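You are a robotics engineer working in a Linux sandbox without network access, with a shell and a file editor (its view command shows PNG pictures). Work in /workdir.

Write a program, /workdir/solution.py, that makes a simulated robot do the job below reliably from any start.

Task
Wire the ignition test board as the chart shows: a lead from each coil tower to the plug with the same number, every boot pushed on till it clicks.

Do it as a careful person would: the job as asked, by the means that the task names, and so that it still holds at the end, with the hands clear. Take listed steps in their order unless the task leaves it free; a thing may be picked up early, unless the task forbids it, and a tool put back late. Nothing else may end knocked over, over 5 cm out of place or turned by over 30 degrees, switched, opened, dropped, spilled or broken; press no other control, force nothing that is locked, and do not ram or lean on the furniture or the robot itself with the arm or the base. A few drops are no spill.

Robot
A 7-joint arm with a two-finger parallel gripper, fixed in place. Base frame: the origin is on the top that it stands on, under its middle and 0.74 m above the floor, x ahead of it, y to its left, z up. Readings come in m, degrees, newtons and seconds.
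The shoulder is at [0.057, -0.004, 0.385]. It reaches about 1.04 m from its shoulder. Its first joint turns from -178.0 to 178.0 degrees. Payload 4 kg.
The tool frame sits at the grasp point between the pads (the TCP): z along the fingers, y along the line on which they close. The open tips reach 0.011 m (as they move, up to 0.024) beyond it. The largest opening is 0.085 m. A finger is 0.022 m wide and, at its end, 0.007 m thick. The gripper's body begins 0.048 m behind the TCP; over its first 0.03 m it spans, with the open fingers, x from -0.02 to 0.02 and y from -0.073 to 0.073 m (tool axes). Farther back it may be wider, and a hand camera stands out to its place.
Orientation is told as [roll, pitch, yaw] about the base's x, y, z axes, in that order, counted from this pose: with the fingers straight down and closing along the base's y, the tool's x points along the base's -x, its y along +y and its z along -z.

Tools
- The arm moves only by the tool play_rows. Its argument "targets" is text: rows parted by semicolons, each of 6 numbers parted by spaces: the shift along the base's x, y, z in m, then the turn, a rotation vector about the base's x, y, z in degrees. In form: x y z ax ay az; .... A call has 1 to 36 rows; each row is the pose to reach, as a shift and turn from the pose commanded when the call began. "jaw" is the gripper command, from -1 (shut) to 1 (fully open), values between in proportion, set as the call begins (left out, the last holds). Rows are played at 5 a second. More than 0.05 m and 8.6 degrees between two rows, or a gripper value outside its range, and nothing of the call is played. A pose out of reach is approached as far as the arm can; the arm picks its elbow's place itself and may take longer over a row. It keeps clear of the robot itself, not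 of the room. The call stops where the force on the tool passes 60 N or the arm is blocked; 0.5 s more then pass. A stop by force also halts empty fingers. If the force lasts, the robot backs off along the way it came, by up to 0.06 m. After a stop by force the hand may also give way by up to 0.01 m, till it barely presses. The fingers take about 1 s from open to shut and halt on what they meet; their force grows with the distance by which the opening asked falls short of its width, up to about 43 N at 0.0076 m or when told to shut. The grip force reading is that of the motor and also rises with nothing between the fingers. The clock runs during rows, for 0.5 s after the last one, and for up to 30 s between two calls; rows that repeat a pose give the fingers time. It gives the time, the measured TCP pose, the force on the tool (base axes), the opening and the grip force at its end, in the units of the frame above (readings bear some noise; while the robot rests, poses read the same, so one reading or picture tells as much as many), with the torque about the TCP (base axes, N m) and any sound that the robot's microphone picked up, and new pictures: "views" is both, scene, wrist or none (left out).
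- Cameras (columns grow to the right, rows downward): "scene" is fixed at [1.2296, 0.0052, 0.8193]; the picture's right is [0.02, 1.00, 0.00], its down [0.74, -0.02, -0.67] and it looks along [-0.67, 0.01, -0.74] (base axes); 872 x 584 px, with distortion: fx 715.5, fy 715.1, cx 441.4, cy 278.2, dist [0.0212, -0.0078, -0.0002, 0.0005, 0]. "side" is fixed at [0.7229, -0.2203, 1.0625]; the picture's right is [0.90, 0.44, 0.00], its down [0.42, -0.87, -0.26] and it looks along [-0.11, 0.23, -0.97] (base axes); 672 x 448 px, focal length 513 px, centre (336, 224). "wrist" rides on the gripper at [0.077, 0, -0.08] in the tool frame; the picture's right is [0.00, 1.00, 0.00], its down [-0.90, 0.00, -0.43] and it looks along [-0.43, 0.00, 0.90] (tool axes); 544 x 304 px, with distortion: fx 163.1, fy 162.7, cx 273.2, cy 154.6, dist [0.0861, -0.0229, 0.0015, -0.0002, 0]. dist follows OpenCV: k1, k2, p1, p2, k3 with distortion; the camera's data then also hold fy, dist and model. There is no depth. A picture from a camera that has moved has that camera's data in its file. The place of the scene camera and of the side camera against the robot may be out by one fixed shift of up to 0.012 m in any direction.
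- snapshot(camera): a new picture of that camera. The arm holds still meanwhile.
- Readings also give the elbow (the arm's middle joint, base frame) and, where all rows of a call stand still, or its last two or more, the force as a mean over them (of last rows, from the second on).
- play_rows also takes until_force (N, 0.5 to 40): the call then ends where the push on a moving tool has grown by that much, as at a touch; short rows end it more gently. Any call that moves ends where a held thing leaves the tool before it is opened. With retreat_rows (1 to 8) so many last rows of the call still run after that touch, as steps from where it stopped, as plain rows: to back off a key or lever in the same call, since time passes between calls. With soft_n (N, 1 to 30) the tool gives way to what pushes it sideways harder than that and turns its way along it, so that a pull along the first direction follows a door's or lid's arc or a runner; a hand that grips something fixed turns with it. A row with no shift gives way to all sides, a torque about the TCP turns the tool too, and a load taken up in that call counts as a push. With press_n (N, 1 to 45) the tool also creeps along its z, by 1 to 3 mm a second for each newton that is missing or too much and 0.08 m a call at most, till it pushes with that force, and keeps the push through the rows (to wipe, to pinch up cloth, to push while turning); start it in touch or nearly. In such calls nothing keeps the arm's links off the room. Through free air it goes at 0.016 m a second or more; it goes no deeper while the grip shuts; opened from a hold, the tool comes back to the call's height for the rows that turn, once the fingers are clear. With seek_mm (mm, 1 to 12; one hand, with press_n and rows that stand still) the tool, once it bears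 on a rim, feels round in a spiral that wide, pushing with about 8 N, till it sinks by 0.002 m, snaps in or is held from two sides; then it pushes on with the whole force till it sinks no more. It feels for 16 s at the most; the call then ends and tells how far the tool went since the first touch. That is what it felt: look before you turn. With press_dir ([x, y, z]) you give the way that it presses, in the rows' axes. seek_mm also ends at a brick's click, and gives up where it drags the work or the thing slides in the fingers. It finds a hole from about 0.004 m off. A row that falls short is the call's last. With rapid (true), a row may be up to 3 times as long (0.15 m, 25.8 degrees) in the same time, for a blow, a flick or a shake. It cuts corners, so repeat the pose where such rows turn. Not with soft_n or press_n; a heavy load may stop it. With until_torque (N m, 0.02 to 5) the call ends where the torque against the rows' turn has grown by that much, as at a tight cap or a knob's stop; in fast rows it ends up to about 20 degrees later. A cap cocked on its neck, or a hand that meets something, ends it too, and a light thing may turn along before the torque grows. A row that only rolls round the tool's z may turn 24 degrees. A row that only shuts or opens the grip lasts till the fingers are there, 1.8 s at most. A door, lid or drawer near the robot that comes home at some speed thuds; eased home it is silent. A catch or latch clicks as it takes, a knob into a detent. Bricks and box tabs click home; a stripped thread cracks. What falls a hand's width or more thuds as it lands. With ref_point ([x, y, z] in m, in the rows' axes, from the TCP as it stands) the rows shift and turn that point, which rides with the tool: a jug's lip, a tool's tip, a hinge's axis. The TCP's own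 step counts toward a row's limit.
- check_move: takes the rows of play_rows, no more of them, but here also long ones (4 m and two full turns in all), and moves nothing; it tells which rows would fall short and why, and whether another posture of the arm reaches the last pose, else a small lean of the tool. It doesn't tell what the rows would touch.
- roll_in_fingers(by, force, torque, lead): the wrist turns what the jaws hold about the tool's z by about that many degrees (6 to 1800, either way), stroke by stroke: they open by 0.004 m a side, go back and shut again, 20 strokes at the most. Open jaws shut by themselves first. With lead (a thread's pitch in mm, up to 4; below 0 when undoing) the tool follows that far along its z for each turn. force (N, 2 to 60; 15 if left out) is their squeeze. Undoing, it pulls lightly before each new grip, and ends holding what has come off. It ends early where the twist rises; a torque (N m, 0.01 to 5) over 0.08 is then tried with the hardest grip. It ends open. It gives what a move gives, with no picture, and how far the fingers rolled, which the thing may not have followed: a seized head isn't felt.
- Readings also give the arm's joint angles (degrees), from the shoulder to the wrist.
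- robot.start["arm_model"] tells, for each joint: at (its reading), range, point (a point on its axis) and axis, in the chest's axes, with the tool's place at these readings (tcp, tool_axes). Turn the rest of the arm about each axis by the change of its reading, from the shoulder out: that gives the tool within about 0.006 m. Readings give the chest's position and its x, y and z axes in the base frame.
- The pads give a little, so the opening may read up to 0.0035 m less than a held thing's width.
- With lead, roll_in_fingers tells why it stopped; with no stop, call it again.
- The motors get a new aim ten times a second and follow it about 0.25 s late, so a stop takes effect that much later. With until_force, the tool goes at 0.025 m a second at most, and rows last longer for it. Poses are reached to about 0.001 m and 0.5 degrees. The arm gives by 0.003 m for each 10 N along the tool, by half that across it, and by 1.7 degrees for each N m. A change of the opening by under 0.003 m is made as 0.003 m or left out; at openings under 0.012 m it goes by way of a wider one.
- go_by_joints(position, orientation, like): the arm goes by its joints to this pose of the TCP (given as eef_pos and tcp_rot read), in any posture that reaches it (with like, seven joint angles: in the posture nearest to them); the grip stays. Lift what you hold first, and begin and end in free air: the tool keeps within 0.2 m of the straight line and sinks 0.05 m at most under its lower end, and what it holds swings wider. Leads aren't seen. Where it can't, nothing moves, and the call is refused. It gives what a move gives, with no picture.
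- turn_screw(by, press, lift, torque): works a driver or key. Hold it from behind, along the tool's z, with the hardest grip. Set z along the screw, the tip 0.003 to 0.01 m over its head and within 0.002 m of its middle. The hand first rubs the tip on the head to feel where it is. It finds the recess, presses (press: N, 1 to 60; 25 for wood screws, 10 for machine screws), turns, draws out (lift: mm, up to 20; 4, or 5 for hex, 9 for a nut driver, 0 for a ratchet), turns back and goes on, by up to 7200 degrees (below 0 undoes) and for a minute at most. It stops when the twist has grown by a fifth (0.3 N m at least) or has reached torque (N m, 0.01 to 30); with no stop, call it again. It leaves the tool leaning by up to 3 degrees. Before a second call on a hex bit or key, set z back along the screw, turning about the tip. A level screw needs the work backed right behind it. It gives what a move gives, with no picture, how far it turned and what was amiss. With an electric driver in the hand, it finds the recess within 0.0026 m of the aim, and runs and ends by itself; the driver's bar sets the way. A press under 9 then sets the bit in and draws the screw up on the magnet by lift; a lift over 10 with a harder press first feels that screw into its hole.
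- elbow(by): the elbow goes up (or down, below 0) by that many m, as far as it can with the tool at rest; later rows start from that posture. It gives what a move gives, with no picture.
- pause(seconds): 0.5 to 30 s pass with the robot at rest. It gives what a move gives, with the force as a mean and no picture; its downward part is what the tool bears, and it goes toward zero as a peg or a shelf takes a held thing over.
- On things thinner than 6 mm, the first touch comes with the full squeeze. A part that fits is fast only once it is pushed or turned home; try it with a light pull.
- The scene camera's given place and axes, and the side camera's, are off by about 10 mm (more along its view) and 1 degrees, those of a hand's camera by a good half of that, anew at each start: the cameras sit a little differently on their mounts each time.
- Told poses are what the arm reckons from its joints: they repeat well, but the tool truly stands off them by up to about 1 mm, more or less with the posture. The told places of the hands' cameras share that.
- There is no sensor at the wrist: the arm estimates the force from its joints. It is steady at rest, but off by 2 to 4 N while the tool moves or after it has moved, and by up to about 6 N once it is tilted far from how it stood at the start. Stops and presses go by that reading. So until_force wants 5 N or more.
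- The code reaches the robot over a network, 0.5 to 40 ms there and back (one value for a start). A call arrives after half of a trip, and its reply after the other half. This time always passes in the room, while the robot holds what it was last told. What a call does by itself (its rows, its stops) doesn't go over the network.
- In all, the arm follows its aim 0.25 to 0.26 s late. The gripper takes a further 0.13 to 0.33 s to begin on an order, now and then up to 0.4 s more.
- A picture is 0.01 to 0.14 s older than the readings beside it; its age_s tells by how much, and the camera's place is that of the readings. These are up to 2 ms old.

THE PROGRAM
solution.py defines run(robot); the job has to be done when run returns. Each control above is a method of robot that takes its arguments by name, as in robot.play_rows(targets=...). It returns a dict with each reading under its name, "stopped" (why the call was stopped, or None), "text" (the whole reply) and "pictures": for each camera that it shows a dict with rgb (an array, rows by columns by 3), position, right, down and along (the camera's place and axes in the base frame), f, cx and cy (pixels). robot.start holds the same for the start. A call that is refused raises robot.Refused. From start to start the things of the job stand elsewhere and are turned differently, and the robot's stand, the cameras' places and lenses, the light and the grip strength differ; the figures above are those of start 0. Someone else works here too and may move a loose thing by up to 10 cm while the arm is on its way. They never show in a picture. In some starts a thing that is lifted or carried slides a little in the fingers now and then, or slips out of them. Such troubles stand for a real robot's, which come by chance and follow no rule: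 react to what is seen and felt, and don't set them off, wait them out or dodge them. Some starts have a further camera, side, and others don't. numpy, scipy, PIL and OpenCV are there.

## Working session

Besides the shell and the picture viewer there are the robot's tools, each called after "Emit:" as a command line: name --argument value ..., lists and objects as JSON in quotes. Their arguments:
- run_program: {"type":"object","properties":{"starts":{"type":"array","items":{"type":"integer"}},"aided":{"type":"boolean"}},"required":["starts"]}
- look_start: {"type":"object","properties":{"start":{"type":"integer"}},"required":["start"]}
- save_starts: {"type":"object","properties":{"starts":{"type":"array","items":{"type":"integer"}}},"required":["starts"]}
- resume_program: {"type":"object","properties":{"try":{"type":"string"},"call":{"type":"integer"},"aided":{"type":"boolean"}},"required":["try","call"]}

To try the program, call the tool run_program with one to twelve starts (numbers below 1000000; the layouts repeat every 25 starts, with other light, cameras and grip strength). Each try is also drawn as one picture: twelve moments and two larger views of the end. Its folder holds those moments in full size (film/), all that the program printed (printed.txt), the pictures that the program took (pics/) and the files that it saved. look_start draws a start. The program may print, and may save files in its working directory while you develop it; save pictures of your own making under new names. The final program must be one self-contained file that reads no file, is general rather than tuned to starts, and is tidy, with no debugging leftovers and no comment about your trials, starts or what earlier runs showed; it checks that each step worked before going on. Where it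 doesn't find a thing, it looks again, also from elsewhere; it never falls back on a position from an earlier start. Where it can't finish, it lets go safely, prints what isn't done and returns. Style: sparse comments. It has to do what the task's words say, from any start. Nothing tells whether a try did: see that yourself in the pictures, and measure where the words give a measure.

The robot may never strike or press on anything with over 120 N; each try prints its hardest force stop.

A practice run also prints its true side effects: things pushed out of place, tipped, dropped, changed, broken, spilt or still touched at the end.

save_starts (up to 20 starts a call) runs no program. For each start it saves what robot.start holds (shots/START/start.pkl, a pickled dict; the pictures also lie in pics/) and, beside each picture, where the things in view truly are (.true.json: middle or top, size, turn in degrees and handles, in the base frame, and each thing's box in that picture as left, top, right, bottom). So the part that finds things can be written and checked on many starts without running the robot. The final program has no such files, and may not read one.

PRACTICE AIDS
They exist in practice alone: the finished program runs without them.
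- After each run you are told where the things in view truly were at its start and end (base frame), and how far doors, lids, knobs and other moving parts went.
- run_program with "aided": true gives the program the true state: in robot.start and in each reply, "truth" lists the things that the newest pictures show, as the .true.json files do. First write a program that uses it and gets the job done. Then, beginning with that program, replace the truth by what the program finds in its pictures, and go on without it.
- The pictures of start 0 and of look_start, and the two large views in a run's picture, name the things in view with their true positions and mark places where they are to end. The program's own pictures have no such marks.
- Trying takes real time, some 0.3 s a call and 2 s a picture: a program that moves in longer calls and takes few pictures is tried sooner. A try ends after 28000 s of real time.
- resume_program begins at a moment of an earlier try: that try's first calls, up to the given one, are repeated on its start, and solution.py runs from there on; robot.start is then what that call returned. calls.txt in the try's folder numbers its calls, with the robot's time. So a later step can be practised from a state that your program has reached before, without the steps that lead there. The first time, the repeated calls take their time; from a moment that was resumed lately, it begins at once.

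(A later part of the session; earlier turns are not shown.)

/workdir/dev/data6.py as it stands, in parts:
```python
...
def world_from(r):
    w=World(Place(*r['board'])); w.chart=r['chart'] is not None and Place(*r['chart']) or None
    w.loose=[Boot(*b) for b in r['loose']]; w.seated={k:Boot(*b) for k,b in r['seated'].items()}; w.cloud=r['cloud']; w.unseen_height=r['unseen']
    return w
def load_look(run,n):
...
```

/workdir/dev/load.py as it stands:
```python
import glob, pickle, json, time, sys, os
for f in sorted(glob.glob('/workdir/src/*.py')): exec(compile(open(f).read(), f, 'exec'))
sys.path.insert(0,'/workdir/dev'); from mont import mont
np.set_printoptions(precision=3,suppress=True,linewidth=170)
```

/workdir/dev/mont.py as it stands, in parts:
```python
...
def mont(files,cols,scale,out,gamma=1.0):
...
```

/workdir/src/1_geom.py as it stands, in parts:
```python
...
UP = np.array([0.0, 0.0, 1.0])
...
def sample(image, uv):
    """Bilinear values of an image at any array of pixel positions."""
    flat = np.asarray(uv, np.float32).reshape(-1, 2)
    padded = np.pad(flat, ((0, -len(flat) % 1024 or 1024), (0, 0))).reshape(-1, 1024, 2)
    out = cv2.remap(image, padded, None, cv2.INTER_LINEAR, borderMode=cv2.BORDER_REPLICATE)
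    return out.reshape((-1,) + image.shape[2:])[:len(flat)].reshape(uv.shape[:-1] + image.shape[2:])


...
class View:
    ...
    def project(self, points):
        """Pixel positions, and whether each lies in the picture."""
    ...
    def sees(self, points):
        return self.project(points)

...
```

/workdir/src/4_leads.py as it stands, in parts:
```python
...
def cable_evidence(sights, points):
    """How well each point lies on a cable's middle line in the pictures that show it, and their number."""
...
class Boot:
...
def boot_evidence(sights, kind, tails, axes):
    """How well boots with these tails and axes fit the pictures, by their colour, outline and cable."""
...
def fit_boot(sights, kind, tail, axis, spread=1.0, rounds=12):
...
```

View /workdir/view/a.png

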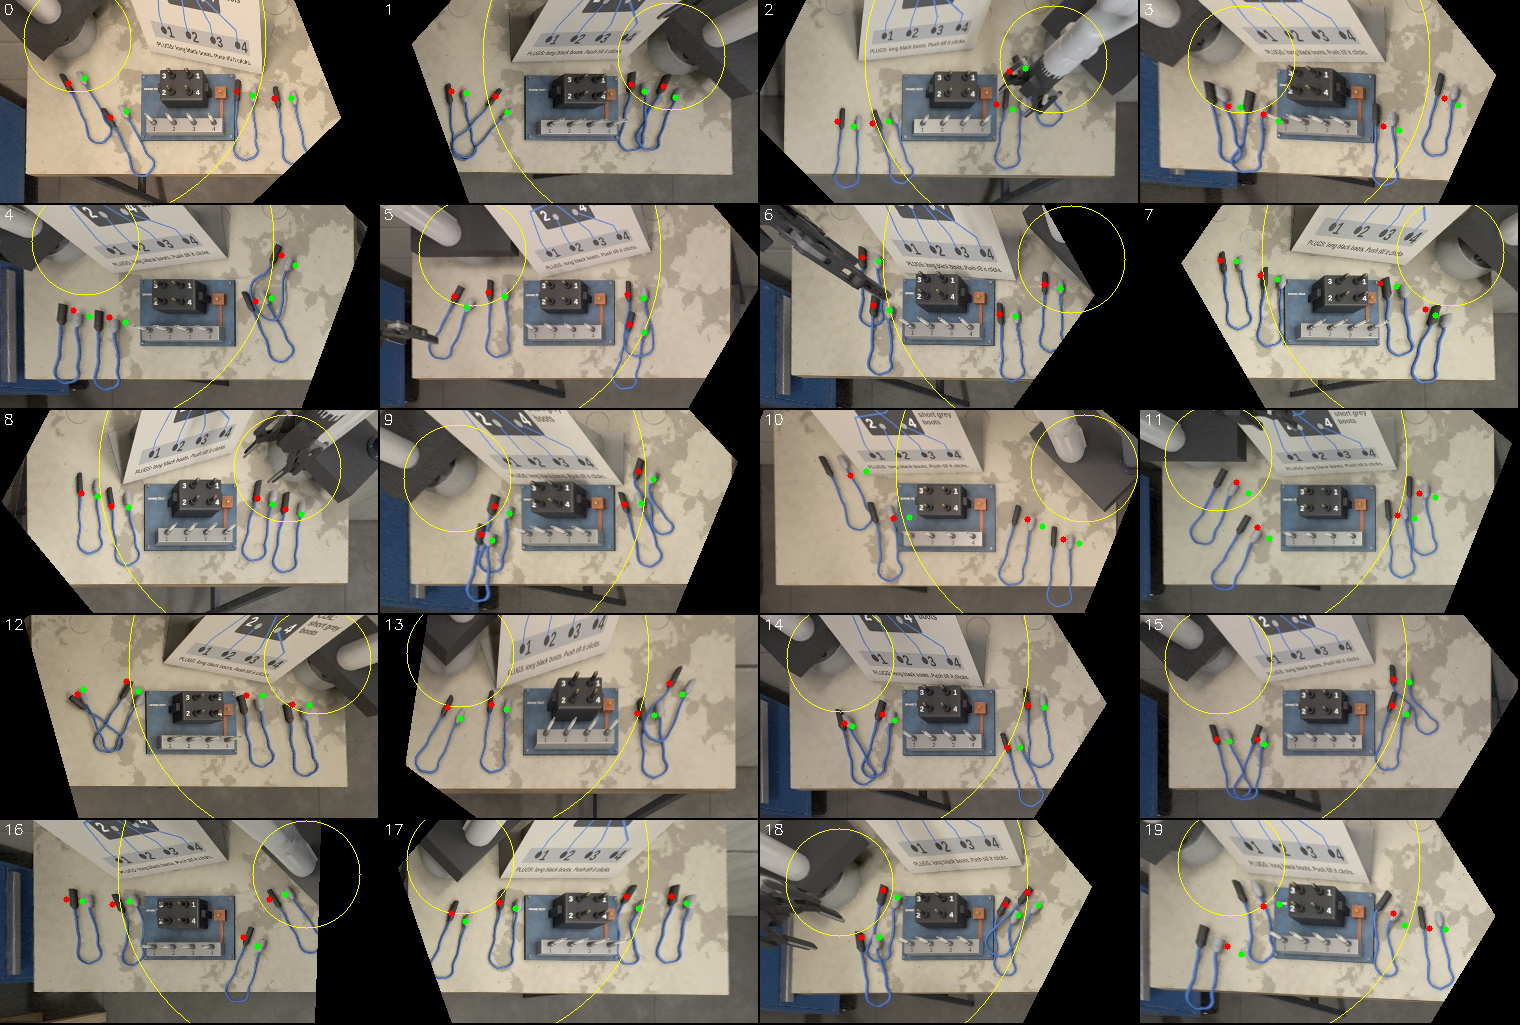

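```bash
cd /workdir; mkdir -p bak && cp -r src bak/src_ctx2 && awk '/^#32[2-9] |^#33[0-3] /{p=1} p' runs/008_start0/replies.txt | grep -E '^#|eef_pos|contact_force|joint angles|stopped|tcp_rot|elbow' | cut -c1-200 | head -70; grep -A14 -m1 'play_rows' runs/008_start0/replies.txt | cut -c1-200
```

```text
#322 snapshot {'camera': 'wrist'}
#323 go_by_joints {'position': [0.406682491516918, 0.18483426503687012, 0.19081197459391963], 'orientation': [5.854692376877265, -25.217622722989855, 177.64814620024035], 'like': [15.20533486743445, 4
eef_pos: [0.4073, 0.1849, 0.1908]
tcp_rot: [5.8, -25.1, 177.7]
contact_force: [-1.7, -0.6, 1.6]
joint angles: [15.4, 45.6, -13.8, 88.4, 3.0, 71.9, -29.9]
elbow: [0.3499, 0.0741, 0.6801]
#324 go_by_joints {'position': [0.4075390164363951, 0.19062329148135965, 0.16999999999473336], 'orientation': [8.763425406742629, -31.25821539948453, 119.29442962150584], 'like': [7.668249068599524, 4
eef_pos: [0.4075, 0.1911, 0.1703]
tcp_rot: [8.8, -30.9, 119.4]
contact_force: [-2.1, -0.5, 3.0]
joint angles: [8.2, 43.7, -1.6, 101.0, -28.5, 59.0, -47.7]
elbow: [0.3481, 0.0359, 0.6891]
#325 go_by_joints {'position': [0.4083955414597482, 0.1964123179482501, 0.17000000010567423], 'orientation': [16.51093592737097, -23.047306119695467, 54.590207128281456], 'like': [12.955989521527, 34.
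eef_pos: [0.4088, 0.197, 0.169]
tcp_rot: [16.8, -23.1, 54.8]
contact_force: [1.7, 2.6, -1.9]
joint angles: [11.9, 34.4, 5.4, 123.2, -60.9, 36.4, -74.7]
elbow: [0.294, 0.0439, 0.7317]
#326 go_by_joints {'position': [0.4092520663168963, 0.20220134437746534, 0.10152049334806051], 'orientation': [8.545680809881832, -10.546702018918491, -6.249911478037819], 'like': [31.906803541812348,
eef_pos: [0.432, 0.2122, 0.1099]
tcp_rot: [10.9, -12.0, 0.3]
contact_force: [44.7, 3.7, 9.9]
joint angles: [23.3, 39.3, -3.9, 126.1, -110.6, 2.4, -94.3]
elbow: [0.3069, 0.1009, 0.711]
#327 play_rows {'targets': 1}
eef_pos: [0.4303, 0.2132, 0.1094]
tcp_rot: [11.0, -11.8, 0.7]
contact_force: [44.8, 0.8, 8.9]
joint angles: [23.3, 39.4, -4.0, 126.2, -110.4, 2.6, -94.1]
elbow: [0.307, 0.0999, 0.71]
#328 play_rows {'targets': 6, 'jaw': -0.19999999999999996}
eef_pos: [0.4255, 0.2004, 0.1063]
tcp_rot: [10.3, -11.1, -3.3]
contact_force: [31.8, -7.2, 10.1]
joint angles: [25.4, 39.2, -0.7, 127.6, -113.1, 3.6, -95.5]
elbow: [0.3018, 0.1089, 0.7112]
#329 play_rows {'targets': 3}
eef_pos: [0.4319, 0.2064, 0.0786]
tcp_rot: [8.2, -11.8, -3.7]
contact_force: [17.8, -4.6, 32.0]
joint angles: [35.9, 44.2, 10.3, 125.9, -117.7, 8.6, -95.2]
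elbow: [0.3011, 0.168, 0.6859]
#330 play_rows {'targets': 5, 'until_force': 12}
eef_pos: [0.4403, 0.2082, 0.0744]
tcp_rot: [6.6, -12.5, -2.8]
contact_force: [2.4, -5.4, 18.4]
joint angles: [36.4, 45.1, 9.8, 124.2, -117.6, 6.5, -95.3]
elbow: [0.304, 0.1732, 0.6811]
stopped in row 5: the force on the tool changed by as much as was asked; the commanded pose now lies on the row's line, as far along as the tool got
#331 play_rows {'targets': 7, 'jaw': -1.0}
eef_pos: [0.4398, 0.2065, 0.0722]
tcp_rot: [7.0, -12.6, -3.6]
contact_force: [3.2, -5.7, 13.5]
joint angles: [37.7, 45.6, 12.0, 124.8, -119.1, 8.5, -94.7]
elbow: [0.302, 0.1801, 0.6779]
#332 play_rows {'targets': 6, 'jaw': -0.6941176470588235}
eef_pos: [0.4401, 0.205, 0.0768]
tcp_rot: [7.2, -12.4, -2.9]
contact_force: [1.5, -1.4, 5.8]
joint angles: [35.3, 44.6, 9.6, 124.7, -117.0, 7.1, -94.9]
elbow: [0.3051, 0.1669, 0.6841]
#333 play_rows {'targets': 5}
eef_pos: [0.4303, 0.1949, 0.1246]
tcp_rot: [9.0, -12.0, -2.9]
contact_force: [19.5, -8.9, -8.3]
joint angles: [18.5, 36.9, -10.3, 126.8, -114.9, -4.5, -92.4]
elbow: [0.3, 0.0749, 0.7221]
#1 play_rows {'targets': 2, 'jaw': 1.0}
clock: 1.0
eef_pos: [0.4269, -0.3172, 0.3704]
tcp_rot: [-0.1, -0.1, 0.1]
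contact_force: [-0.2, -1.7, -0.4]
ft_torque: [0.24, -0.07, -0.19]
grip_width: 0.0852
grasp_force: 0.0
joint angles: [-36.4, 25.5, 7.2, 80.2, -3.2, 74.4, -136.2]
elbow: [0.2031, -0.112, 0.764]
joints allow a turn about the tool's z of: [90.0, -360.0]
chest position: [-0.0001, 0.0001, 0.385]
chest axes: [[1.0, 0.0, 0.0], [0.0, 1.0, 0.0], [0.0, 0.0, 1.0]]
#2 snapshot {'camera': 'scene'}
taken
```

```bash
cd /workdir && cat > /tmp/a.py <<'E'
exec(open('/workdir/dev/data6.py').read())
for run,ns in (('008_start0',(4,6,8,10,12,13)),('008_start10',(4,5,6,7,8))):
  for n in ns:
    try: L=load_look(run,n)
    except Exception as e: continue
    w=world_from(L['after'])
    out=[]
    for key,seat in L['seats'].items():
        seat=seat+(0.001 if key[0]=='grey' else -0.002)*UP
        b=Boot(key[0],seat,-UP)
        c=cable_evidence(L['sights'],np.array([b.mouth,b.tail]))[1].min()
        e=boot_evidence(L['sights'],b.kind,b.tail[None],b.axis[None])[0]
        f=fit_boot(L['sights'],b.kind,b.tail,b.axis,0.3,4)
        out.append(f"{key[0][0]}{key[1]}{'*' if key in w.seated else ' '}{e:.2f}/{f.quality:.2f}({c:.0f})"+(f"{np.round((f.mouth-seat)*1e3).astype(int)}" if key in w.seated else ''))
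    print(run[4:],n,' '.join(out))
E
python3 /tmp/a.py
```

```text
start0 4 g3 0.19/0.22(4) g1 0.17/0.21(4) g2 0.20/0.24(4) g4*0.56/0.62(4)[2 0 2] b1 0.06/0.11(4) b2 0.07/0.10(4) b3 0.10/0.16(4) b4 0.13/0.18(4)
start0 6 g3 0.20/0.23(4) g1 0.20/0.25(3) g2 0.18/0.22(4) g4*0.59/0.61(4)[ 1 -1  3] b1 0.11/0.14(4) b2 0.11/0.17(4) b3 0.08/0.13(4) b4*0.85/0.91(3)[ 0  0 -4]
start0 8 g3 0.16/0.21(4) g1*0.53/0.54(4)[1 1 2] g2 0.18/0.22(4) g4*0.63/0.67(4)[ 1 -2  2] b1 0.12/0.18(3) b2 0.11/0.14(4) b3 0.12/0.17(4) b4*0.91/0.97(4)[ 0 -1 -4]
start0 10 g3 0.18/0.22(4) g1*0.51/0.54(3)[0 1 2] g2 0.20/0.22(4) g4*0.53/0.57(3)[ 4 -1  2] b1*0.80/0.83(4)[ 0  1 -2] b2 0.12/0.17(3) b3 0.10/0.18(3) b4*0.88/0.93(2)[ 1 -1 -2]
start0 12 g3*0.55/0.58(3)[1 0 2] g1*0.47/0.50(3)[ 1 -1  3] g2 0.16/0.20(4) g4*0.54/0.57(4)[1 0 2] b1*0.94/0.98(4)[-1 -1 -3] b2 0.14/0.18(4) b3 0.15/0.21(4) b4*0.80/0.84(4)[ 0  0 -4]
start0 13 g3*0.40/0.48(4)[-1 -2  1] g1*0.47/0.50(3)[ 0  0 -2] g2 0.00/0.00(1) g4*0.44/0.60(3)[ 0 -2 -1] b1*0.00/0.00(1)[1 1 0] b2 0.00/0.00(1) b3 0.00/0.00(1) b4*0.00/0.00(0)[1 1 0]
start10 4 g3 0.18/0.23(4) g1 0.21/0.23(4) g2*0.58/0.61(4)[2 0 1] g4 0.21/0.27(4) b1 0.08/0.15(3) b2 0.08/0.12(4) b3 0.08/0.12(4) b4 0.14/0.19(4)
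start10 5 g3 0.00/0.00(0) g1 0.00/0.00(0) g2*0.00/0.00(0)[1 1 0] g4 0.00/0.00(0) b1 0.00/0.00(0) b2 0.00/0.00(0) b3 0.00/0.00(0) b4 0.00/0.00(1)
start10 6 g3 0.23/0.27(4) g1 0.22/0.33(4) g2*0.54/0.55(4)[1 1 1] g4 0.20/0.24(4) b1 0.08/0.12(4) b2*0.96/0.99(4)[ 0  0 -3] b3 0.16/0.20(4) b4 0.14/0.18(4)
start10 7 g3 0.00/0.00(0) g1 0.00/0.00(0) g2*0.00/0.00(0)[1 1 0] g4 0.00/0.00(0) b1 0.00/0.00(0) b2*0.00/0.00(0)[1 1 0] b3 0.00/0.00(0) b4 0.00/0.00(1)
start10 8 g3*0.57/0.59(4)[-5  0  1] g1 0.17/0.22(4) g2*0.41/0.43(4)[-1  1  1] g4 0.16/0.22(4) b1 0.09/0.16(3) b2*0.80/0.85(4)[ 0 -1 -4] b3 0.10/0.15(4) b4 0.12/0.20(4)
```

```bash
cd /workdir && cat > /tmp/a.py <<'E'
exec(open('/workdir/dev/data6.py').read())
ims=[];ims2=[]
for run,n,key in (('008_start0',8,('grey',4)),('008_start10',8,('grey',2))):
    L=load_look(run,n); b=Boot('grey',L['seats'][key]+.002*UP,-UP)
    for s in L['sights']:
        uv=s.project(b.middle)[0]
        if not s.sees(b.middle[None])[1][0]: continue
        c=lambda im:cv2.resize(cv2.getRectSubPix(im,(44,44),tuple(map(float,uv))),None,fx=4,fy=4,interpolation=cv2.INTER_CUBIC)
        ims.append(c(s.rgb)); ims2.append(c(np.uint8(np.dstack([s.maps[...,3]]*3)*255)))
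        pts=b.mouth+np.array([.006,.015,.025,.035,.042])[:,None]*UP
        v=sample(s.maps,s.project(pts)[0]); print(run,np.round(v[:,0],2),np.round(v[:,1],2),round(boot_evidence([s]*8,'grey',b.tail[None],b.axis[None])[0],2))
k=len(ims)//2; ims=ims[:2*k]; ims2=ims2[:2*k]
mont(ims[:k]+ims2[:k]+ims[k:]+ims2[k:],k,1,'/workdir/view/a.png')
E
python3 /tmp/a.py
```

```text
008_start0 [-1.17 -0.76 -0.63 -0.55 -0.51] [0.13 0.16 0.13 0.15 0.25] 0.56
008_start0 [-0.28 -0.32 -0.42 -0.58 -0.68] [0.17 0.2  0.27 0.41 0.52] 0.46
008_start0 [-0.56 -0.34 -0.3  -0.29 -0.68] [0.12 0.14 0.13 0.16 0.44] 0.67
008_start0 [-0.47 -0.29 -0.24 -0.21 -0.35] [0.13 0.14 0.14 0.16 0.28] 0.85
008_start0 [-0.9  -0.63 -0.58 -0.54 -0.61] [0.14 0.15 0.14 0.16 0.27] 0.56
008_start0 [-0.48 -0.27 -0.26 -0.23 -0.45] [0.13 0.13 0.13 0.15 0.31] 0.81
008_start10 [-0.44 -0.43 -0.4  -0.52 -0.78] [0.15 0.15 0.17 0.29 0.49] 0.61
008_start10 [-0.45 -0.34 -0.37 -0.58 -0.51] [0.18 0.19 0.38 0.9  1.01] 0.3
008_start10 [-0.8  -0.63 -0.44 -0.4  -0.52] [0.17 0.16 0.17 0.18 0.3 ] 0.62
008_start10 [-0.82 -0.76 -0.73 -0.7  -0.71] [0.9  0.86 0.82 0.79 0.81] 0.12
008_start10 [-0.84 -0.8  -0.74 -0.7  -0.93] [0.14 0.13 0.14 0.23 0.39] 0.31
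008_start10 [-1.14 -0.91 -0.62 -0.52 -0.52] [0.13 0.14 0.15 0.15 0.25] 0.62
```

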